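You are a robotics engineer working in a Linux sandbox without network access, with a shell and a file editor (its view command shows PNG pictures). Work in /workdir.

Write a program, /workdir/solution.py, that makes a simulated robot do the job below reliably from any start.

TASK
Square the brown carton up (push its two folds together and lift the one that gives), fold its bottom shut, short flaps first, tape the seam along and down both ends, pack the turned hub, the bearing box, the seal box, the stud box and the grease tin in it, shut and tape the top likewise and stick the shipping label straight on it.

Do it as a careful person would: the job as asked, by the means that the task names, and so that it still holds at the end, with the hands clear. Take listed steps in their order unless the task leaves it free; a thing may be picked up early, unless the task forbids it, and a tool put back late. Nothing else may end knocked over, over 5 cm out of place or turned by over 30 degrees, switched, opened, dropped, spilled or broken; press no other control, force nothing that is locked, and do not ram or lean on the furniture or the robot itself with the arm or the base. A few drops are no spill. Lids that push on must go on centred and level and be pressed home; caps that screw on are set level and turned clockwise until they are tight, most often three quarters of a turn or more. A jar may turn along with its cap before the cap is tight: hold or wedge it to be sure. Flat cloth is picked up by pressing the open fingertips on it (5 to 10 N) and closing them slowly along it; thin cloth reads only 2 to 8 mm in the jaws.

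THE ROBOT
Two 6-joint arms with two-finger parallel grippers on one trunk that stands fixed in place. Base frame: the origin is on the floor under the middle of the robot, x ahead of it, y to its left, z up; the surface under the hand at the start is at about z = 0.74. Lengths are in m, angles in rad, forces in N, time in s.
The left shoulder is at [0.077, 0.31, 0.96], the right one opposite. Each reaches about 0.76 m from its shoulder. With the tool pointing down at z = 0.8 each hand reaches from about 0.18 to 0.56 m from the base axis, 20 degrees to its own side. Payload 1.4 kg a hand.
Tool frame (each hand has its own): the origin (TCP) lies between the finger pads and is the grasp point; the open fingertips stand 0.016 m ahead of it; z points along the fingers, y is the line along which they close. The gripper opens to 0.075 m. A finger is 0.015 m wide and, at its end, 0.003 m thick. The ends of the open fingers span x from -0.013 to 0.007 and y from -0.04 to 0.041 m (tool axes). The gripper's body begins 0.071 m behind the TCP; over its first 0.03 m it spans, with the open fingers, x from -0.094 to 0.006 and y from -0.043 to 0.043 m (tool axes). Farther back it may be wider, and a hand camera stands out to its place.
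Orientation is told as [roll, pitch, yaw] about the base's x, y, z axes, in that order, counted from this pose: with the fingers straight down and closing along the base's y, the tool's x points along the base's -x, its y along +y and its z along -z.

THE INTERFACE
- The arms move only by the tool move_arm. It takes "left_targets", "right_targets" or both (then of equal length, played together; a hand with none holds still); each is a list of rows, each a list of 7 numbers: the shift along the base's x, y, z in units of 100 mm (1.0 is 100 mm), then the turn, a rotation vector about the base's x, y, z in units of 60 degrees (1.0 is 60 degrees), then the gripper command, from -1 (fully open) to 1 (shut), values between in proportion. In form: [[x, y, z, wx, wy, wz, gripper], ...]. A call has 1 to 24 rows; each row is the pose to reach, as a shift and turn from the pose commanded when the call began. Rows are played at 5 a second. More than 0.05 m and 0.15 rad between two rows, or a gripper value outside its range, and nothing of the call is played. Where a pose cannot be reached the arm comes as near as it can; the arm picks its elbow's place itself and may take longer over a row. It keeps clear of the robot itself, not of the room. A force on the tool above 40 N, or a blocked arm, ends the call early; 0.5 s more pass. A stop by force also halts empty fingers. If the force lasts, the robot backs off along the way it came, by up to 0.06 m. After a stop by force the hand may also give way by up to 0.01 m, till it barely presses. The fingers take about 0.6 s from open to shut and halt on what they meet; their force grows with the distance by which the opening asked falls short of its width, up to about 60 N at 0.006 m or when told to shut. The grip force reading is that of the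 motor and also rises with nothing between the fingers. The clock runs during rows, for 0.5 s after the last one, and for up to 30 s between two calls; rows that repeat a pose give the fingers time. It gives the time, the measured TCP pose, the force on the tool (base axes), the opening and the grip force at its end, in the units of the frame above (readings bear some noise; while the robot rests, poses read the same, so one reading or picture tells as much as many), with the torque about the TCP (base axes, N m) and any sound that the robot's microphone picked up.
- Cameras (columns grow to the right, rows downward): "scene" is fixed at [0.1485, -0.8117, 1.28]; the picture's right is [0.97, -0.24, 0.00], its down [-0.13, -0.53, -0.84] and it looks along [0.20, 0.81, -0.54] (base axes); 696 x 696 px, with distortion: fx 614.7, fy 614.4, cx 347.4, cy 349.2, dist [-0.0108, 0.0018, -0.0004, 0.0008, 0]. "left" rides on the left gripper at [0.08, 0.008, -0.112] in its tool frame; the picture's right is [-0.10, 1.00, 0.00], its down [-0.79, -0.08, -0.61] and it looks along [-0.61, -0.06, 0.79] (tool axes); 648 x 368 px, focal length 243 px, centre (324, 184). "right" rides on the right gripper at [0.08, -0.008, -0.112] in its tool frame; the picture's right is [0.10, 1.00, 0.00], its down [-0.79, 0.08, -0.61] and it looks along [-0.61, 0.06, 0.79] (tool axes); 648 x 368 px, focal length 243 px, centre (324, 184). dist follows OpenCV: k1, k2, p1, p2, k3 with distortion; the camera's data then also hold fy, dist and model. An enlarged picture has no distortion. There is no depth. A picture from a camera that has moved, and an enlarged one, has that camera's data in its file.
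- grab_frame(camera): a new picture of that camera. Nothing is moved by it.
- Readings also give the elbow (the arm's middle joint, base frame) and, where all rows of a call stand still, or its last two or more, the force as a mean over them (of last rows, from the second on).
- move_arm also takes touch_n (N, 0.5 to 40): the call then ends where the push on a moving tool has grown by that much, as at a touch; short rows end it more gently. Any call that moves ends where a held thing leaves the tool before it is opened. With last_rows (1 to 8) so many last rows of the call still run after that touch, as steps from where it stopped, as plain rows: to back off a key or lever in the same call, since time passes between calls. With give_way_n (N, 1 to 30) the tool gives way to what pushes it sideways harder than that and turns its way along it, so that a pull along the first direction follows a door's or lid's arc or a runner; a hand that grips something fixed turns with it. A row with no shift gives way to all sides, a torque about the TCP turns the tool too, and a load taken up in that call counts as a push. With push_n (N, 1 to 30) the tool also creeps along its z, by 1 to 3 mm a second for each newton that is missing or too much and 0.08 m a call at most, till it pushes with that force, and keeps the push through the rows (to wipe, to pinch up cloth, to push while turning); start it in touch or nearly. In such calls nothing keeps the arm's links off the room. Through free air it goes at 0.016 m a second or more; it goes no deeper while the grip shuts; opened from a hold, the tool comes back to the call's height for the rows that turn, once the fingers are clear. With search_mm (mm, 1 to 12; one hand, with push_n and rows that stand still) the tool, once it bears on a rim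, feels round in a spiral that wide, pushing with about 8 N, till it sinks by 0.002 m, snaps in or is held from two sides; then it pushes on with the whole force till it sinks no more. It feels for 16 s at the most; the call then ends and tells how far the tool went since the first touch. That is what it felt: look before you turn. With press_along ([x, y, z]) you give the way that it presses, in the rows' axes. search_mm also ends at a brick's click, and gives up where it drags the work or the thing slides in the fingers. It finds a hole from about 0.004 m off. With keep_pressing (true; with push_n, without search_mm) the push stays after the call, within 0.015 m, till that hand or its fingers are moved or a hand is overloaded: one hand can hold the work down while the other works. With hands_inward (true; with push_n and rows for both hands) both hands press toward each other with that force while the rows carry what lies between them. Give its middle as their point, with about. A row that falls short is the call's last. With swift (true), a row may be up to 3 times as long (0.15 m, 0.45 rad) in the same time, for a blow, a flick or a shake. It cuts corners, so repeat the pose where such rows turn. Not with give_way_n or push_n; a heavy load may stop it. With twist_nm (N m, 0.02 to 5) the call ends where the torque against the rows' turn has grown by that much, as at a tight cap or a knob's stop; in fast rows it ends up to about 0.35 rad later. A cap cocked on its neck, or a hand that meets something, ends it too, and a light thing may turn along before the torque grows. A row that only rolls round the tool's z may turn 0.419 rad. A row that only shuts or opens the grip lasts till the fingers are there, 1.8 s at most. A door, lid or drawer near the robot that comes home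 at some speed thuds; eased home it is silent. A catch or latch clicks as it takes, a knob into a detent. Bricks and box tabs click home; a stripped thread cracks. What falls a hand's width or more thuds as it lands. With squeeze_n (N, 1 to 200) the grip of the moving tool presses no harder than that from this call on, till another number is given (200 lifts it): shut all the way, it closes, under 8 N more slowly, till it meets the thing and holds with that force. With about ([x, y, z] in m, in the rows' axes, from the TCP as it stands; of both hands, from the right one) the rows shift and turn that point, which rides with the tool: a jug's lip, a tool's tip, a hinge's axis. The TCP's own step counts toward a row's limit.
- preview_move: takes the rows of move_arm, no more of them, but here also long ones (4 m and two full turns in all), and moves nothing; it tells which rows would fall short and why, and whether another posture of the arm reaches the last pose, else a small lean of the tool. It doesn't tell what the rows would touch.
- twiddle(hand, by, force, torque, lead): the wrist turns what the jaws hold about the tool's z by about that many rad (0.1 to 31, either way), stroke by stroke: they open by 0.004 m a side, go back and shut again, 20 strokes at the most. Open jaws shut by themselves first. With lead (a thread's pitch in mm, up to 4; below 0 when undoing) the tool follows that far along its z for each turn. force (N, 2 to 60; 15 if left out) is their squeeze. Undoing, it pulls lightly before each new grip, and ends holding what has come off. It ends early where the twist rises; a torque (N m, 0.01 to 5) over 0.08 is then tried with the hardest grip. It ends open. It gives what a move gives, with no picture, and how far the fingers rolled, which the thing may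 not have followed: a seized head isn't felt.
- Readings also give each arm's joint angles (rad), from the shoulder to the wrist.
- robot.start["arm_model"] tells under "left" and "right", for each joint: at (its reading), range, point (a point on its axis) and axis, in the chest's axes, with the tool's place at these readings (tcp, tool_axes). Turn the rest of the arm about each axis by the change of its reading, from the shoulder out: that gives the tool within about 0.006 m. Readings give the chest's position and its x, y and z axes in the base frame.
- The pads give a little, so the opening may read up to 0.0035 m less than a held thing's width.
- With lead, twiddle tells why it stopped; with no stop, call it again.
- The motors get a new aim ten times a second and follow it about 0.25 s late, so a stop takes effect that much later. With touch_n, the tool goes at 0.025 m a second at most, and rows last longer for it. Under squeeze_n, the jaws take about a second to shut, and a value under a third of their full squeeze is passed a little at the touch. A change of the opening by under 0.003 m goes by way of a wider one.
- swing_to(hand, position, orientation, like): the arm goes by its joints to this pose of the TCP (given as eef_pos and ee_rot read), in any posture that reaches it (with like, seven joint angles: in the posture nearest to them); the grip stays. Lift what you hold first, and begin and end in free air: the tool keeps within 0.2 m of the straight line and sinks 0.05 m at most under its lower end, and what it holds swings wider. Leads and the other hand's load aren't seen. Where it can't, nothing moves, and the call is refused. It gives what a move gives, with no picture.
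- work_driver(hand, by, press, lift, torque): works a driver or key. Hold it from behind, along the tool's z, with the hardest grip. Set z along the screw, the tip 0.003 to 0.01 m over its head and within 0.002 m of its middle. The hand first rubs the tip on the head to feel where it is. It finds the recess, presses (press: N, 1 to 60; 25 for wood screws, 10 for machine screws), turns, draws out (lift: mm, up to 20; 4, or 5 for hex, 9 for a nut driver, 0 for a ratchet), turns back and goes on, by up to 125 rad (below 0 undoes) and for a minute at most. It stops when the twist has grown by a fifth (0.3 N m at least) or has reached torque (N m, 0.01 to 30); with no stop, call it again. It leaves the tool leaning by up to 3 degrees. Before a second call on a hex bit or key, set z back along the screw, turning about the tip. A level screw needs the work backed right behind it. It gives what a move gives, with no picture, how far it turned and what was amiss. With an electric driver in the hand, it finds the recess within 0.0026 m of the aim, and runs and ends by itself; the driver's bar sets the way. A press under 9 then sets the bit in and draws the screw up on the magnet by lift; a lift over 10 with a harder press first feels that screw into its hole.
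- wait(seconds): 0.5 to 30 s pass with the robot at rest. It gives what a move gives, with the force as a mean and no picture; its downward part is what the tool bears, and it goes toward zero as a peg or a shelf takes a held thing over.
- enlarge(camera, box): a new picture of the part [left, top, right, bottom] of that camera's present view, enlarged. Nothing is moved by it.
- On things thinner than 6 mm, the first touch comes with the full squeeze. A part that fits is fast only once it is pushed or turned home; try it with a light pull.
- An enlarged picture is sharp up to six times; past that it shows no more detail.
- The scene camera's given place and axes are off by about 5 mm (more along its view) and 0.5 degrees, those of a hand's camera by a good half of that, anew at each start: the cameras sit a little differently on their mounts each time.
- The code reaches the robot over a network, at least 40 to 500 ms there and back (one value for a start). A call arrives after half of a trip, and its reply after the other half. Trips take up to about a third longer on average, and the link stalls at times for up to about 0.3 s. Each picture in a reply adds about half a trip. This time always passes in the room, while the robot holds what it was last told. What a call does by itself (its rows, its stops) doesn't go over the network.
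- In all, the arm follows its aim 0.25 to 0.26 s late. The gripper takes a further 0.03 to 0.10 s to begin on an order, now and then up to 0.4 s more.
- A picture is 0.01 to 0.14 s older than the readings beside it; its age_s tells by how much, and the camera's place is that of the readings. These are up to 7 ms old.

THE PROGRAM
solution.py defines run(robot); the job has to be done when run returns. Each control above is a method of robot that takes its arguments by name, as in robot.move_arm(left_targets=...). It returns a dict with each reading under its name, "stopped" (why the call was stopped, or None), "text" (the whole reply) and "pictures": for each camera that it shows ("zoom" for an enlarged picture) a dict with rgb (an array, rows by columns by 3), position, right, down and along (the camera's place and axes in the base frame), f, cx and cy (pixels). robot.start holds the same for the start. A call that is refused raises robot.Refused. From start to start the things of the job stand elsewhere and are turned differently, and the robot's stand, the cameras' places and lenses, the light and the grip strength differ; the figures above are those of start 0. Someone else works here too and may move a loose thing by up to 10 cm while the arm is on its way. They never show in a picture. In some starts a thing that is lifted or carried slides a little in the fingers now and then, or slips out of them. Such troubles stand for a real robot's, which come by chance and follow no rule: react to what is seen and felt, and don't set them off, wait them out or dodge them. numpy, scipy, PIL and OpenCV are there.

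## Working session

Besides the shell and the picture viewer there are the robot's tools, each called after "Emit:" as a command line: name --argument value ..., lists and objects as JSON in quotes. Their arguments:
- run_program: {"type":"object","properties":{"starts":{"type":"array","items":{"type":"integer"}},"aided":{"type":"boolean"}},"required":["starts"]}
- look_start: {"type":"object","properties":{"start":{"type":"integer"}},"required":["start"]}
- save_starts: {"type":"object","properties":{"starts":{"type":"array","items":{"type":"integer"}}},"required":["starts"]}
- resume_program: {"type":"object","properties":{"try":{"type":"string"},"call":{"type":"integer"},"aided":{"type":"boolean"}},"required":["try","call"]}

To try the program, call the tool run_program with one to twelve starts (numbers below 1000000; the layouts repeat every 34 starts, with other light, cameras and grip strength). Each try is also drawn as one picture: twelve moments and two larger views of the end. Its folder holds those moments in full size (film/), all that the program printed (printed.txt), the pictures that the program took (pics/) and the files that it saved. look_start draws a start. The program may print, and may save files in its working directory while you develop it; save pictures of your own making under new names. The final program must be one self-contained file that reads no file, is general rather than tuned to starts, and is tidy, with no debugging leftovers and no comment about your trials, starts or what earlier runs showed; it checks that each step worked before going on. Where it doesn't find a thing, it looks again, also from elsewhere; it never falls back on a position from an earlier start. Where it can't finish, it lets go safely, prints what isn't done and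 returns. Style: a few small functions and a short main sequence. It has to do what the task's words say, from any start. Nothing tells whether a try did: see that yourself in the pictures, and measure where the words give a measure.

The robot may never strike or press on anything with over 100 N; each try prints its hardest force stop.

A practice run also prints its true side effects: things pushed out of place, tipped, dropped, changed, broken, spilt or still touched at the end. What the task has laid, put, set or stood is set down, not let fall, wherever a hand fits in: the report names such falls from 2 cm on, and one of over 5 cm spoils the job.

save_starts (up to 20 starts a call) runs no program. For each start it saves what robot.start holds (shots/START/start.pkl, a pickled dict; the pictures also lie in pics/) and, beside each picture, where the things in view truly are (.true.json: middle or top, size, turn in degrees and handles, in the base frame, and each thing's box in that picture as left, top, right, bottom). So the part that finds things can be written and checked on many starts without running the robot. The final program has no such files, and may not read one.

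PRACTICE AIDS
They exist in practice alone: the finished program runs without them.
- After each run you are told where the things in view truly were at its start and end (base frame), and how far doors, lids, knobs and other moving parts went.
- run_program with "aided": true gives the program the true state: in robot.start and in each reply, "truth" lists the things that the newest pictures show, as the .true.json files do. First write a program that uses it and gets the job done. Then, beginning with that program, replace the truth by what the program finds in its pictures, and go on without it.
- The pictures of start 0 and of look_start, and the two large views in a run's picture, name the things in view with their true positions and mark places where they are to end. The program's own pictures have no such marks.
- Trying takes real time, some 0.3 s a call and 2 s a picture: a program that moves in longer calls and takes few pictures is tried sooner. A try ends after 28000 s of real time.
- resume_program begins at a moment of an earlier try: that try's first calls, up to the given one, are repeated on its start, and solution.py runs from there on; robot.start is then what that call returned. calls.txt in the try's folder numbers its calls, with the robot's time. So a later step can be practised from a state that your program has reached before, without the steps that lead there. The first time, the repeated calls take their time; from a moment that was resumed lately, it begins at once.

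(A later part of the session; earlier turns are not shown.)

```bash
cd /workdir; cat dev/rig.py dev/dbg.py dev/truth.py
```

```text
def blend(a, b, share):
    """The aim that share of the way from aim a to aim b."""
    R = Rot.from_rotvec(share * rotvec(b.R @ a.R.T)).as_matrix() @ a.R
    return Aim(a.at + share * (b.at - a.at), R, b.grip, a.push + share * (b.push - a.push))


def after(last, aim):
    """An aim in which what was left out stays as it was."""
    return Aim(*(old if new is None else new for old, new in zip(last, aim)))


def steps_between(a, b, speed, spin):
    """How many rows it takes from one pose to another."""
    return int(np.ceil(5 * max(np.linalg.norm(b[0] - a[0]) / speed,
                               np.linalg.norm(rotvec(b[1] @ a[1].T)) / spin, 0.01)))


class Rig:
    """Both arms and the cameras."""

    def __init__(self, robot):
        self.robot = robot
        self.left, self.right = Arm('left', robot.start), Arm('right', robot.start)
        self.arms = (self.left, self.right)
        self.reply = robot.start
        self.blocks = {'table': Block(vec(0.6, 0, TABLE - 0.1), np.eye(3), vec(0.4, 1, 0.1)),
                       'bench': Block(vec(0, 0, 0.77), np.eye(3), vec(0.15, 0.47, 0.09))}

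    def note(self, reply):
        self.reply = reply
        for arm in self.arms:
            arm.read(reply)
        return reply

    def look(self, camera):
        return Camera(self.robot.grab_frame(camera=camera)['pictures'][camera])

    def zoom(self, camera, box):
        return Camera(self.robot.enlarge(camera=camera, box=[int(v) for v in box])['pictures']['zoom'])

    def play(self, aims, **options):
        """Play equally many aims for one or both arms as rows; tells why it stopped, if it did."""
        rows, last = {arm: [] for arm in aims}, {arm: arm.sent for arm in aims}
        for step in zip(*aims.values()):
            step = [arm.reachable(aim) for arm, aim in zip(aims, step)]
            sent = {arm: arm.command(aim) for arm, aim in zip(aims, step)}
            count = max(steps_between(last[arm], sent[arm], 0.245, 0.74) for arm in aims)
            for arm, aim in zip(aims, step):
                ends = [Aim(*pose, aim.grip, aim.push) for pose in (last[arm], sent[arm])]
                rows[arm] += [(blend(*ends, (k + 1) / count), aim) for k in range(count)]
            last = sent
        for first in range(0, len(rows[arm]), 24):
            targets = {arm.name + '_targets': [
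                [*((row.at - arm.sent[0]) * 10).tolist(), *(rotvec(row.R @ arm.sent[1].T) / np.radians(60)).tolist(),
                 row.grip] for row, _ in part[first:first + 24]] for arm, part in rows.items()}
            reply = self.note(self.robot.move_arm(**targets, **options))
            trouble = reply['stopped']
            for arm, part in rows.items():
                row, arm.aim = part[first:first + 24][-1]
                arm.sent = row[:2]
                self.trace(arm, reply)  # DEV
                short = any(key.startswith(arm.name + ' hand') and 'reach' in key for key in reply)
                if reply['stopped'] or short:
                    arm.reset(row.grip)
                    if not reply['stopped']:
                        arm.sent = arm.command(arm.aim)
                    trouble = trouble or 'out of reach'
            if trouble:
                return trouble
        return None

    def follow(self, paths, speed=0.2, spin=0.7, hold=0, **options):
        """Move arms together in straight lines through equally many aims each."""
        aims = {arm: [arm.aim] for arm in paths}
        for step in zip(*paths.values()):
            legs = {arm: (aims[arm][-1], after(aims[arm][-1], to)) for arm, to in zip(paths, step)}
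            count = max(steps_between(arm.command(a), arm.command(b), speed, spin) for arm, (a, b) in legs.items())
            for arm, (a, b) in legs.items():
                aims[arm] += [blend(a, b, (k + 1) / count) for k in range(count)]
        return self.play({arm: part[1:] + part[-1:] * hold for arm, part in aims.items()}, **options)

    def others(self, but=()):
        return [block for name, block in self.blocks.items() if name not in but]

    def ease(self, arm, aim, blocks):
        """How freely an arm stands at an aim: the room of its joints (rad) or of its body (dm), whichever is less."""
        q, room = arm.solve(*arm.tool(aim))
        return room if room < 0 else min(room, 10 * gap(arm.balls(q, aim.grip)[:-2], blocks))

    def easiest(self, ways, enough=0.2):
        """Of several ways (name, arm, aims, blocks for each aim), the first easy enough or else the easiest."""
        best, found = -np.inf, None
        for name, arm, aims, blocks in ways:
            least = enough
            for aim, near in zip(aims, blocks):
                least = min(least, self.ease(arm, aim, near))
                if least <= best:
                    break
            if least > best:
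                best, found = least, name
            if best >= enough:
                break
        return found, best

    def route(self, arm, goal):
        """Joint angles that lead an arm round the known things and the other arm to a goal."""
        other = self.arms[arm is self.left]
        blocks = self.others() + [Block(b[:3], np.eye(3), np.full(3, b[3])) for b in other.balls(other.q, SHUT)[2:12]]
        ends = (arm.aim, goal)
        vias = [arm.reachable(aim._replace(at=aim.at + up * Z - back * aim.R[:, 2]))
                for aim in ends for up, back in ((0.05, 0), (0.11, 0), (0.18, 0), (0.02, 0.06), (0.1, 0.08))]
        vias += [Aim(arm.shoulder + (x, y, 0.08), facing(np.degrees(np.arctan2(y, x)), 35))
                 for x, y in ((0.36, 0), (0.3, -0.2), (0.3, 0.2))]
        nodes = np.array([np.clip(arm.solve(*arm.tool(aim))[0], *(arm.limits + vec(0.02, -0.02)).T)
                          for aim in (*ends, *vias)])
        room = lambda q: gap(arm.balls(q, goal.grip), blocks)
        need = np.minimum([room(q) - 0.003 for q in nodes[:2]], 0.025)
        cost = np.linalg.norm((nodes[:, None] - nodes) * (2, 2, 2, 1, 1, 0.5), axis=2) + 0.2
        tried = set()
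        while True:
            before = shortest_path(cost, indices=1, return_predecessors=True)[1]
            way = [0]
            while way[-1] != 1:
                way.append(before[way[-1]])
            fresh = [leg for leg in zip(way, way[1:]) if leg not in tried]
            if not fresh:
                return nodes[way]
            for i, j in fresh:
                tried |= {(i, j), (j, i)}
                steps = np.linspace(nodes[i], nodes[j], int(cost[i, j] / 0.1) + 2)
                wanted = np.min([need[k] + 0.06 * np.linalg.norm(steps - nodes[k], axis=1) for k in (0, 1)], axis=0)
                lack = (np.minimum(wanted, 0.025) - [room(q) for q in steps]).max()
                cost[i, j] = cost[j, i] = cost[i, j] + 2000 * max(lack, 0)

    def travel(self, goals):
        """Move arms through free air by their joints, which keeps every pose on the way within reach."""
        aims = {}
        for arm, goal in goals.items():
            goal = arm.reachable(after(arm.aim, goal))
            way = self.route(arm, goal)
            poses = [arm.chain(q)[:2] for a, b in zip(way, way[1:])
                     for q in np.linspace(a, b, int(np.abs((b - a) * (1.4, 1.4, 1.4, 1, 1, 1)).max() / 0.12) + 2)[1:]]
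            aims[arm] = [Aim(p + R @ arm.tip, R, goal.grip) for p, R in poses[:-1]] + [goal]
            arm.trim = np.zeros(6)
        count = max(map(len, aims.values()))
        return self.play({arm: part + part[-1:] * (count - len(part)) for arm, part in aims.items()})

    def go(self, arm, at=None, R=None, grip=None, push=np.zeros(3), **options):
        return self.follow({arm: [Aim(at, R, grip, push)]}, **options)

    def shift(self, arm, by, **options):
        return self.go(arm, arm.aim.at + by, **options)

    def settle(self, *arms, within=0.0015, tries=3):
        """Take out sag and friction, so that arms in free air stand where they were sent."""
        for _ in range(tries):
            off = {arm: np.r_[arm.tool(arm.aim)[0] - arm.p, rotvec(arm.aim.R @ arm.R.T)] for arm in arms}
            off = {arm: error for arm, error in off.items()
                   if np.linalg.norm(error[:3]) > within or np.linalg.norm(error[3:]) > 0.025}
            if not off:
                return
            for arm, error in off.items():
                arm.trim = arm.trim + 0.8 * error
            self.play({arm: [arm.aim] for arm in off})




# ---- development only ----
import os, time, json, pickle
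np.set_printoptions(precision=3, suppress=True, linewidth=200)
VERBOSE = True
_log = open('trace.txt', 'a')
def log(*a):
    print(*a, file=_log, flush=True)
def _trace(self, arm, reply):
    extra = [k + ':' + str(reply[k])[:80] for k in reply if not k.startswith(('left_', 'right_', 'chest')) and k not in ('truth', 'pictures', 'text', 'time', 'stopped') and 'joints allow' not in k]
    f = lambda v, k=1: ','.join('%d' % round(x * k) for x in v)
    log(arm.name[0].upper(), 't%.0f' % reply['time'], 'at', f(arm.at, 1000), 'e', f(arm.at - arm.aim.at, 1000),
        'd', f(np.degrees(rotvec(arm.R @ arm.aim.R.T))), 'F', f(arm.force), 'w%.1f' % (1000 * arm.width), reply['stopped'] or '', *extra)
Rig.trace = _trace
def things(rig, *cams):
    out = {}
    for c in cams or ('scene',):
        r = rig.robot.grab_frame(camera=c)
        for t in r.get('truth', []):
            out[t['name'].replace('brown carton ', '')] = t
    return out
def last_pic():
    import glob
    return os.path.basename(max(glob.glob('pics/*.png') or ['-']))[:3]
def state(rig, tag='', *cams):
    t = things(rig, *cams)
    c = t.get('brown carton', {})
    log('##', last_pic(), tag, 'front', c.get('centre'), 'yaw', c.get('yaw'), 'tilt', c.get('tilt'), ' '.join('%s=%s' % (''.join(w[0] for w in k.split()), v['now']) for k, v in sorted(t.items()) if 'now' in v))
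    return t
def zoom_at(rig, name, cam, p, size):
    uv = cam.project(p); r = size / 2 * cam.K[0, 0] / np.linalg.norm(p - cam.at)
    h, w = cam.rgb.shape[:2]; rx = r * w / h
    x0 = int(np.clip(uv[0] - rx, 0, max(0, w - 2 * rx))); y0 = int(np.clip(uv[1] - r, 0, max(0, h - 2 * r)))
    return rig.zoom(name, [x0, y0, min(w, x0 + 2 * rx), min(h, y0 + 2 * r)])
def start_no():
    return int(os.getcwd().rsplit('start', 1)[1].split('_')[0])
def view(rig, tag, p, size=0.4, cam='scene'):
    t = state(rig, tag, cam)
    c = Camera(rig.robot.start['pictures']['scene']) if cam == 'scene' else rig.look(cam)
    zoom_at(rig, cam, c, p, size)
    return t
def resumed(robot):
    s=robot.start
    if 'arm_model' not in s or 'scene' not in s.get('pictures',{}):
        s0=pickle.load(open('/workdir/shots/%d/start.pkl'%(start_no()%34),'rb')) if os.path.exists('/workdir/shots') else None
        log('keys',list(s))
        if 'left_eef_pos' not in s: s.update({k:v for k,v in robot.wait(seconds=0.5).items() if k!='pictures'})
        if 'arm_model' not in s: s['arm_model']=s0['arm_model']
        s['pictures']=robot.grab_frame(camera='scene')['pictures']
    return Rig(robot)
def spy(rig,arm,eye,target,roll=0):
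    v=target-eye; Rm=facing(heading(v),90-np.degrees(np.arctan2(-v[2],np.hypot(v[0],v[1])))-25,roll)
    rig.travel({arm:Aim(eye-Rm@vec(.08,0,-.112)+Rm@arm.tip,Rm,OPEN)})


# ---- aided stand-ins for the eyes (development only) ----
EDGES=[.216,.21,.33,.296,.288,.316,.32,.296,.308,.224,.288,.288,.28,.236,.22,.308,.22,.32,.30,.224,.32,.24,.316,.264,.316,.32,.268,.26,.32,.316,.32,.296,.288,.264]
def wrap(d,about,period): return (d-about+period/2)%period-period/2+about
def seen(rig,name):
    for c in ('scene','left','right'):
        t=things(rig,c)
        if name in t: return t
    return {}
def survey(rig):
    rig.edge=EDGES[start_no()%34]
    rig.blocks['table']=Block(vec(rig.edge+.4,0,TABLE-.1),np.eye(3),vec(.4,1,.1))
    rig.blocks['card']=Block(vec(rig.edge+.43,-.2,TABLE+.15),np.eye(3),vec(.1,.3,.15))
    t=things(rig,'scene','left','right')
    l=t['shipping label']; rig.label=Spot(l['centre'],wrap(l['yaw']+90,0,180))
    rig.blocks['feeder']=rig.label.block((.15,.12,.078),.025)
    rig.goods={}
    for k in GOODS:
        if k in t: note_good(rig,k,Spot(t[k]['centre'],t[k]['yaw']))
def note_good(rig,k,spot):
    rig.goods[k]=spot; rig.blocks[k]=spot.block(GOODS[k])
def see_good(rig,arm,k):
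    t=things(rig,arm.name)
    if k not in t: t=seen(rig,k)
    log('good',k,t.get(k))
    if k in t: note_good(rig,k,Spot(t[k]['centre'],t[k]['yaw']))
    return rig.goods[k]
def see_gun(rig):
    t=things(rig,'right').get('red tape gun'); log('gun',t)
    return t and Spot(t['centre'],t['yaw'])
def see_box(rig,state_,guess,tag=''):
    t=seen(rig,'brown carton'); c=t['brown carton']
    log('##',last_pic(),tag or state_,'front',c.get('centre'),'yaw',c.get('yaw'),'tilt',c.get('tilt'),' '.join('%s=%s'%(''.join(w[0] for w in k.split()),v['now']) for k,v in sorted(t.items()) if 'now' in v))
    s=Spot(c['centre'],wrap(c['yaw'],guess.heading,180))
    th=[v['now'] if 'back' not in k else 180-v['now'] for k,v in t.items() if k.endswith('wall')]; sn,co=sincos(th[0] if th else 90)
    rig.now={k:v['now'] for k,v in t.items() if 'now' in v}; rig.wall=th[0] if th else 90
    if state_=='lying': s=Spot(s(-.0735*co),s.heading)
    if state_=='down': s=Spot(s(-.0735*co,.0735*sn),s.heading)
    if state_=='up':
        sg=np.sign((guess.at-s.at)@s.n); s=Spot(s(0,.0735*sg),s.heading)
    log('   box',s.at[:2],s.heading,'off',((s.at-guess.at)@guess.R*1000)[:2].round(),round(s.heading-guess.heading))
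    rig.box=s; rig.blocks['carton']=carton_block(s,state_)
    return s
def shot(rig,tag,p,size=.45):
    log('shot',last_pic(),tag); zoom_at(rig,'scene',Camera(rig.robot.start['pictures']['scene']),p,size)
def flaps(rig,tag): state(rig,tag)
```

```bash
cd /workdir; cat dev/box.py dev/tape.py dev/e.py; cat mk.sh sum.sh last.sh
```

```text
GOODS = {'turned hub': (0.052, 0.052, 0.03), 'bearing box': (0.052, 0.052, 0.02), 'seal box': (0.052, 0.052, 0.022),
         'stud box': (0.07, 0.042, 0.028), 'grease tin': (0.05, 0.05, 0.026)}
LONG, WIDE, HIGH, FLAP = 0.21, 0.15, 0.091, 0.075
MIDDLE = {'lying': 0.075, 'down': 0.1205, 'up': 0.0495}


def carton_block(spot, stance):
    if stance == 'flat':
        return spot.block((0.36, 0.242, 0.014), 0.075)
    if stance == 'lying':
        return spot.block((LONG + 0.02, 0.242, WIDE))
    return spot.block((LONG + 0.01, WIDE + 0.01, MIDDLE[stance] + 0.1205))


def park(rig, *arms):
    rig.travel({arm: Aim(arm.shoulder + (0.3, 0.2 * arm.shoulder[1], 0.06), facing(0, 20), OPEN) for arm in arms})


def drag_flat(rig, flat, goal):
    """Slide the flat carton under two fingertips."""
    L, R = rig.arms
    holds = {L: (-0.06, facing(-50, 35)), R: (0.17, facing(15, 25))}
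    pull = lambda u: 2.5 * unit(goal(u) - flat(u))
    aims = lambda spot, z, press=0, drag=0: {
        arm: Aim(spot(u, 0, z), faced, SHUT, drag * pull(u) - press * Z) for arm, (u, faced) in holds.items()}
    both = lambda steps, **how: rig.follow({arm: [step[arm] for step in steps] for arm in holds}, **how)
    rig.travel(aims(flat, 0.06))
    both([aims(flat, 0.03)])
    rig.settle(L, R)
    both([aims(flat, 0.013), aims(flat, 0.013, 6)], speed=0.06, hold=1)
    both([aims(flat.toward(goal, s), 0.013, 6, 1) for s in np.linspace(0, 1, 6)], speed=0.07, hold=1)
    both([aims(goal, 0.013, 6), aims(goal, 0.016), aims(goal, 0.07)], speed=0.1)


def square(rig, flat):
    """Pin the front flap's lip with the left hand; the right pushes the right fold in, up and over."""
    L, R = rig.arms
    lip, fold = flat(0.018, -0.132), flat(0.28, -0.03)
    R.work_with(FINGERTIP - 0.02 * Y)
    hooks = [Aim(fold, facing(flat.heading + 175, lean, -90), jaws(0.04)) for lean in (38, 33, 28, 23)]
    hook, ease = rig.easiest(((aim, R, [aim], [rig.others(('table', 'carton'))]) for aim in hooks), 0.15)
    log('hook', np.degrees(np.arccos(-hook.R[2, 2])), ease)  # DEV
    rig.travel({L: Aim(lip + 0.08 * Z, facing(flat.heading + 90, 28, -90), SHUT), R: hook._replace(at=fold + 0.08 * Z)})
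    rig.follow({L: [Aim(lip + 0.02 * Z)], R: [Aim(fold + 0.02 * Z)]}, speed=0.1)
    rig.settle(L, R)
    rig.follow({L: [Aim(lip, push=-2 * Z)], R: [Aim(fold, push=-2 * Z)]}, speed=0.03, hold=1)
    lip[2], floor = L.at[2], R.at[2]
    rig.follow({L: [Aim(lip + 0.02 * Z), Aim(lip + 0.005 * Z)], R: [Aim(vec(*fold[:2], floor + 0.025))] * 2}, speed=0.04)
    rig.settle(L, within=0.001)
    n = flat.n
    rig.follow({L: [Aim(lip + 0.02 * n + 0.005 * Z), Aim(lip + 0.032 * n, push=n - 3 * Z),
                    Aim(lip + 0.032 * n + 0.002 * Z, push=n - 13 * Z)]}, speed=0.03, spin=0.15, hold=1)
    log('lip height', 1000 * (L.at[2] - lip[2]))  # DEV
    flat = see_box(rig, 'flat', flat)
    a, n, fold = flat.a, flat.n, flat(0.275, -0.03, floor - TABLE)
    rig.go(R, fold + 0.02 * Z)
    rig.go(R, fold, push=-Z, speed=0.04)
    rig.go(R, fold - 0.027 * a, push=-3 * a - Z, speed=0.04, hold=1)
    hinge = R.at - 0.148 * a
    arc = lambda angle, r: hinge + r * (sincos(angle)[0] * Z + sincos(angle)[1] * a)
    rig.follow({R: [Aim(arc(angle, 0.144), push=-3 * a) for angle in range(5, 21, 5)]}, speed=0.03)
    see_box(rig, 'flat', flat)  # DEV
    rig.follow({R: [Aim(arc(angle, 0.142), push=-3 * a) for angle in range(25, 61, 5)]}, speed=0.07)
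    rig.follow({R: [Aim(arc(angle, 0.135), push=-2 * a) for angle in range(70, 141, 10)]}, speed=0.1, hold=1)
    rig.robot.wait(seconds=5)
    rig.follow({R: [Aim(arc(angle, 0.135)) for angle in range(130, 69, -10)] + [Aim(arc(60, 0.15))]}, speed=0.08)
    rig.follow({L: [Aim(L.at + 0.01 * Z), Aim(L.at + 0.05 * Z - 0.03 * n)],
                R: [Aim(arc(60, 0.16)), Aim(arc(60, 0.2))]}, speed=0.1)
    R.work_with(FINGERTIP)
    return see_box(rig, 'lying', flat)


def carry(rig, box, stance, goal, ending, roll=0, lift=0.025, force=4.5):
    """Clamp the end walls, lift the carton, roll it about its length and set it down at the goal.

    The left hand's two fingertips turn the carton; the right hand's tip is the pivot."""
    L, R = rig.arms
    best_spin = roll / 2 if abs(roll) > 90 else roll

    def place(share):
        done = np.clip(1.5 * share - 0.25, 0, 1)
        sine, cosine = sincos(abs(roll) * done)
        lowest = MIDDLE[stance] * cosine + MIDDLE[ending] * sine
        return box.toward(goal, done), roll * done, lowest + lift * min(1, 6 * share, 6 - 6 * share)

    def aim(arm, style, share, away=0.0, press=0.0):
        spot, turned, z = place(share)
        if arm is L:
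            faced = turn(spot.a, style[1] - turned) @ facing(spot.heading, style[0])
            return Aim(spot(-LONG / 2 - away, 0, z), faced, jaws(0.06), press * spot.a)
        return Aim(spot(LONG / 2 + away, 0, z), facing(*style), SHUT, -press * spot.a)

    shares = np.linspace(0, 1, 19)
    marks = [(0, 0.035), (1, 0.035)] + [(share, 0) for share in np.linspace(0, 1, 7)]
    near = [rig.others('carton') + [Block(place(s)[0](0, 0, place(s)[2]), place(s)[0].R, vec(0.098, 0.14, 0.14))]
            for s, _ in marks]
    middle = (box.heading + goal.heading) / 2 + 180
    styles = {L: [(lean, spin) for spin in sorted(range(-120, 121, 10), key=lambda v: abs(v - best_spin)) for lean in (65, 75, 55, 88)],
              R: [(middle - off, lean, spin) for off in (0, 15, 30, 45, 60) for lean in (60, 50, 70)
                  for spin in (0, -45, 45, -90, 90)]}
    style = {}
    for arm in rig.arms:
        style[arm], ease = rig.easiest(((s, arm, [aim(arm, s, *m) for m in marks], near) for s in styles[arm]))
        log('carry', arm.name, style[arm], '%.2f' % ease)  # DEV
    both = lambda steps, **how: rig.follow({arm: [aim(arm, style[arm], *s) for s in steps] for arm in rig.arms}, **how)
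    rig.travel({arm: aim(arm, style[arm], 0, 0.035) for arm in rig.arms})
    both([(0, 0.02)])
    rig.settle(L, R)
    both([(0, 0.002), (0, 0, force)], speed=0.04, hold=1)
    shot(rig, 'clamp', box(0, 0, .1))  # DEV
    both([(share, 0, force) for share in shares[1:len(shares) // 2]], speed=0.1, spin=0.5)
    shot(rig, 'mid', box(0, 0, .1))  # DEV
    both([(share, 0, force) for share in shares[len(shares) // 2:]], speed=0.1, spin=0.5, hold=1)
    shot(rig, 'down', goal(0, 0, .1))  # DEV
    both([(1, 0.002), (1, 0.035)], speed=0.05)
    return see_box(rig, ending, goal)


def fold_pair(rig, box, stance, short, upto):
    """Fold two opposite flaps inward together, so that the pushes cancel."""
    L, R = rig.arms
    rim = box(0, 0, MIDDLE[stance] + HIGH / 2 + (0 if short else 0.003))
    axis, half = (box.a, 0.107) if short else (-box.n, 0.078)

    def aim(arm, style, angle, press=1.0, up=0.0):
        side = -1 if arm is L else 1
        out, (s, c) = side * axis, sincos(angle)
        aside = 0.008 * box.n if short else side * np.interp(angle, (10, 50, 90), (0, 0.008, 0.025)) * box.a
        push = press * (angle >= 0) * min(0.15 + 0.0035 * angle, 0.35) / 0.06 * (-c * out - s * Z)
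        lean = np.interp(angle, (0, 70), (style[1], 30 if short else 42))
        return Aim(rim + aside + half * out + 0.06 * (c * Z - s * out) + up * Z,
                   facing(heading(-out) + style[0], lean, style[2]), SHUT, push)

    near = rig.others('carton') + [box.block((LONG - 0.01, WIDE - 0.01, rim[2] - TABLE - 0.05))]
    offs = {(L, True): (0, 10), (R, True): (0, -10, -20, -30, -40), (L, False): (45, 55, 65), (R, False): (45, 55, 65, 35)}
    style = {}
    for arm in rig.arms:
        styles = [(off, lean, roll) for off in offs[arm, short] for lean in (55, 45, 35) for roll in (0, -20, 20)]
        ways = ((s, arm, [aim(arm, s, angle) for angle in (-25, 30, 70, upto)], [near] * 4) for s in styles)
        style[arm], ease = rig.easiest(ways, 0.06)
        log('fold', arm.name, style[arm], '%.2f' % ease)  # DEV
    both = lambda steps, **how: rig.follow({arm: [aim(arm, style[arm], *s) for s in steps] for arm in rig.arms}, **how)
    rig.travel({arm: aim(arm, style[arm], -25, 0, 0.05) for arm in rig.arms})
    both([(-25,)], speed=0.12)
    rig.settle(L, R)
    both([(angle,) for angle in range(0, 50, 15)], speed=0.05, spin=0.3)
    flaps(rig, '45')  # DEV
    both([(angle,) for angle in np.linspace(60, upto, 5)], speed=0.06, spin=0.3, hold=1)
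    rig.robot.wait(seconds=6 if short else 0.5)
    flaps(rig, 'max'); shot(rig, 'folded', rim, .35)  # DEV
    both([(angle, 0) for angle in np.linspace(upto - 20, 30, 4)] + [(20, 0, 0.04)], speed=0.1)
    return see_box(rig, stance, box)


GUN_HEIGHT = 0.028
GUN_BALLS = np.array([(0.037 + 0.03 * c, 0.0085 + 0.03 * s, 0, 0.03) for s, c in map(sincos, range(0, 360, 45))]
                     + [(0.1415, -0.0505, z, 0.014) for z in (-0.014, 0.014)] + [(0.115, -0.025, 0, 0.027)]
                     + [(u, -0.017, 0, 0.018) for u in (-0.138, -0.11, -0.08, -0.05)])
ROLLER, GUN_MASS = vec(0.1415, -0.0505, 0), vec(0.03, 0, 0)
PLAIN = (vec(-0.045, -0.017, 0), facing(0, 30))
REVERSED = (vec(-0.057, -0.017, 0), facing(0, 15, 180))


def note_gun(rig, gun):
    rig.blocks['roll'] = gun.block((0.17, 0.125, 0.06), 0.068)
    rig.blocks['handle'] = gun.block((0.14, 0.024, 0.046), -0.085, -0.017)


def grasp_aim(gun, grasp, up=0.0, grip=OPEN):
    return Aim(gun(*grasp[0][:2], GUN_HEIGHT + up), gun.R @ grasp[1], grip)


def take_gun(rig, gun, grasp):
    """Grip the lying gun by its handle and lift it; from then on the right arm's aims place the roller."""
    R, (point, faced) = rig.right, grasp
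    R.work_with(np.zeros(3))
    rig.travel({R: grasp_aim(gun, grasp, 0.08)})
    rig.settle(R)
    gun = see_gun(rig) or gun
    rig.follow({R: [grasp_aim(gun, grasp, 0.03), grasp_aim(gun, grasp)]}, speed=0.1)
    rig.settle(R)
    rig.go(R, grip=SHUT, hold=3)
    local = lambda p: (p - point) @ faced
    R.work_with(local(ROLLER), (4.2, local(GUN_MASS)), np.c_[local(GUN_BALLS[:, :3]), GUN_BALLS[:, 3]])
    del rig.blocks['roll'], rig.blocks['handle']
    rig.shift(R, 0.07 * Z, speed=0.1)
    see_gun(rig)  # DEV
    return gun


def lay_gun(rig, gun, grasp):
    """Set the gun down flat and let go."""
    R = rig.right
    lying = lambda up: Aim(gun(*ROLLER[:2], GUN_HEIGHT + up), gun.R @ grasp[1])
    rig.travel({R: lying(0.07)})
    rig.follow({R: [lying(0.015)]}, speed=0.1)
    rig.settle(R)
    rig.follow({R: [lying(0.0)]}, speed=0.05)
    R.work_with(np.zeros(3))
    rig.go(R, speed=0.05, spin=0.2)
    rig.go(R, grip=OPEN, hold=2)
    rig.shift(R, 0.08 * Z)
    R.work_with(FINGERTIP)
    gun = see_gun(rig) or gun
    note_gun(rig, gun)
    return gun


def turn_gun(rig, gun):
    """Lay the gun so that the right hand can take it with its camera toward the head."""
    R = rig.right
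    gun = take_gun(rig, gun, PLAIN)
    rests = [Spot(gun.at + (dx, dy, 0), yaw) for dx, dy in ((0, 0), (-0.03, -0.03), (-0.06, 0), (-0.06, -0.06), (-0.09, -0.03))
             for yaw in (50, 60, 40, 70) if gun.at[0] + dx > rig.edge + 0.09]
    holding = R.tip, R.load, R.held
    R.work_with(np.zeros(3))
    things = rig.others('table')
    free = lambda rest: gap(np.c_[rest(0, 0, GUN_HEIGHT) + GUN_BALLS[:, :3] @ rest.R.T, GUN_BALLS[:, 3]], things)
    ease = lambda rest: min(0.15, 5 * free(rest), *(rig.ease(R, grasp_aim(rest, grasp, up), things)
                                                  for grasp in (PLAIN, REVERSED) for up in (0, 0.08)))
    rest = max(rests, key=ease)
    log('gun rest', rest.at, rest.heading, ease(rest))  # DEV
    R.work_with(*holding)
    return lay_gun(rig, rest, PLAIN)


def taping(box, height, u, z, dip, push=np.zeros(3)):
    """The aim for the roller at u along the seam and z over the top, the gun's head dipped by so many degrees."""
    return Aim(box(u, 0, height + z), box.R @ turn(Y, dip) @ turn(X, 90) @ REVERSED[1], SHUT, push)


def steadying(box, height, up=0.0, press=0.0):
    """The aim for the left hand on the far long flap, out of the gun's way."""
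    return Aim(box(0.0, 0.056, height + up), facing(box.heading - 42, 66), SHUT, -press * Z)


def tape(rig, box, stance):
    """Hold the long flaps down and run the roller up one end, along the seam and down the other end."""
    L, R = rig.arms
    height, end = MIDDLE[stance] + HIGH / 2 + 0.004, LONG / 2
    roller = lambda *pose: taping(box, height, *pose)
    a = box.a
    astride = lambda up, press=0: Aim(box(-0.06, 0, height + up), facing(box.heading, 50), jaws(0.06), -press * Z)
    rig.travel({L: astride(0.08), R: roller(end + 0.06, -0.035, 90)})
    rig.settle(L, R)
    rig.follow({L: [astride(0.05), astride(0.0, 14)]}, speed=0.05, hold=1)
    box = see_box(rig, stance, box)
    a = box.a
    rig.follow({R: [roller(end + 0.024, -0.047, 90)]}, speed=0.06)
    rig.settle(R)
    rig.follow({R: [roller(end + 0.012, -0.047, 90, -4 * a)]}, speed=0.04, hold=2)
    shot(rig, 'start wall', box(end, 0, height), .2)  # DEV
    corner = lambda angle, dip, press: roller(end + 0.012 * sincos(angle)[1], 0.012 * sincos(angle)[0], dip,
                                              -press * (sincos(angle)[1] * a + sincos(angle)[0] * Z))
    rig.follow({R: [roller(end + 0.012, -0.01, 85, -4 * a), corner(0, 80, 3), corner(45, 70, 3.5), corner(90, 60, 4),
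                    roller(0.02, 0.012, 55, -5 * Z)]}, speed=0.04, spin=0.3)
    flaps(rig, 'half'); shot(rig, 'half', box(0, 0, height), .35)  # DEV
    rig.follow({L: [astride(0.005), astride(0.03), steadying(box, height, 0.03)._replace(at=box(-0.04, 0.1, height + 0.04)),
                    steadying(box, height, 0.02)]}, speed=0.12)
    rig.follow({R: [roller(-0.04, 0.012, 42, -5 * Z)]}, speed=0.05)
    rig.settle(L)
    rig.follow({L: [steadying(box, height, 0, 12)]}, speed=0.05)
    flaps(rig, 'steady'); shot(rig, 'steady', box(0, 0, height), .35)  # DEV
    rig.follow({R: [roller(-end + 0.012, 0.012, 32, -4 * Z), roller(-end, 0.012, 32, -2.5 * Z),
                    roller(-end - 0.012, 0.008, 32, 0.5 * (a - Z)), roller(-end - 0.017, -0.006, 32)]}, speed=0.04)
    rig.follow({R: [roller(-end - 0.012, -0.008, 32, 3.5 * a)]}, speed=0.04, hold=1)
    rig.follow({R: [roller(-end - 0.012, -0.05, 32, 3.5 * a)]}, speed=0.04, hold=1)
    flaps(rig, 'finish'); shot(rig, 'finish', box(-end, 0, height), .25)  # DEV
    for pose in ((-end - 0.016, -0.05, 50), (-end - 0.03, -0.05, 65), (-end - 0.05, -0.03, 70), (-end - 0.07, 0.0, 70), (-end - 0.07, 0.04, 70)):
        rig.follow({R: [roller(*pose)]}, speed=0.06)
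    rig.follow({L: [steadying(box, height, 0.004), steadying(box, height, 0.05)]}, speed=0.1)
    return see_box(rig, stance, box)


def find_gun(rig):
    R=rig.right
    rig.travel({R:Aim(vec(rig.edge+.08,rig.box.at[1]-.38,.93),facing(-25,10),OPEN)})
    gun=see_gun(rig); note_gun(rig,gun); return gun
def run(robot):
    rig=Rig(robot); L,R=rig.arms; survey(rig); k=start_no()//34
    flat=see_box(rig,'flat',Spot((.4,-.2),-90))
    gun=find_gun(rig)
    goal=Spot((max(rig.edge+.145,.41),flat.at[1]),-90)
    drag_flat(rig,flat,goal); flat=see_box(rig,'flat',goal)
    box=square(rig,flat)
    if rig.wall<60: return
    S1=Spot((max(rig.edge+.13,.41),-.17),-85); S=Spot((max(rig.edge+.12,.40),-.2),-50)
    box=carry(rig,box,'lying',S1,'down',90)
    for _ in range(2):
        if abs(rig.wall-90)<7 and abs(box.heading-S1.heading)<12: break
        box=carry(rig,box,'down',S1,'down',0,.012)
    box=fold_pair(rig,box,'down',True,140)
    if min(rig.now.get('left bottom flap',90),rig.now.get('right bottom flap',90))<75: return
    box=carry(rig,box,'down',S,'down',0,.012)
    box=fold_pair(rig,box,'down',False,90)
    if min(rig.now.get('front bottom flap',90),rig.now.get('back bottom flap',90))<35: return
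    park(rig,L)
    gun=turn_gun(rig,gun); take_gun(rig,gun,REVERSED)
    box=tape(rig,box,'down')
    park(rig,L); lay_gun(rig,gun,REVERSED)
    shot(rig,'end',S(0,0,.1)); spy(rig,L,box(-.3,.05,.3),box(-.1,0,.15)); rig.look('left')
#!/bin/bash
# usage: mk.sh part...   (concatenates dev parts into solution.py)
cd /workdir/dev; cat core.py rig.py dbg.py "$@" > ../solution.py; python3 -m py_compile ../solution.py && date
#!/bin/bash
# sum.sh starts...: compact trace of the last run of each start
cd /workdir; for s in "$@"; do S=$s G="${G:-^(##|   box|carry|fold|gun r|lip|hook|note)|reach|heard|force|blocked}" W=400 T=${T:-200} ./last.sh | sed -E 's/ (ftf|btf|ltf|rtf|fbf|bbf|lbf|rbf)=-?[01]\.[0-9]//g; s/ (bw|rw)=[0-9.]+//g; s/hand out of reach, approached as far as the arm can://; s/front \[([-0-9.]+), ([-0-9.]+), ([0-9.]+)\] yaw [-0-9.]+/z\3/' | awk '/^   box/{sub(/^   /," | "); printf "%s",$0; next}{printf "\n%s",$0}' | cut -c1-${W:-170}; done; echo
#!/bin/bash
# last.sh [pattern] [cols] [scale]: trace of last run (or of S=<start>, or D=<dir>) + montage of its pictures to tmp/m<S>.png
cd /workdir; d=${D:-$(ls -d runs/*start${S:-*} | tail -1)}; echo $d $(date +%T); cat $d/trace.txt 2>/dev/null | grep -E "${G:-.}" | cut -c1-${W:-200} | tail -${T:-200}; tail -5 $d/printed.txt
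[ -n "$1" ] && python3 tmp/mont.py tmp/m${S:-1}.png ${2:-4} ${3:-0.6} $(ls $d/pics/*.png | grep -v /000_ | grep -E "$1" | tail -${N:-99})
exit 0
```

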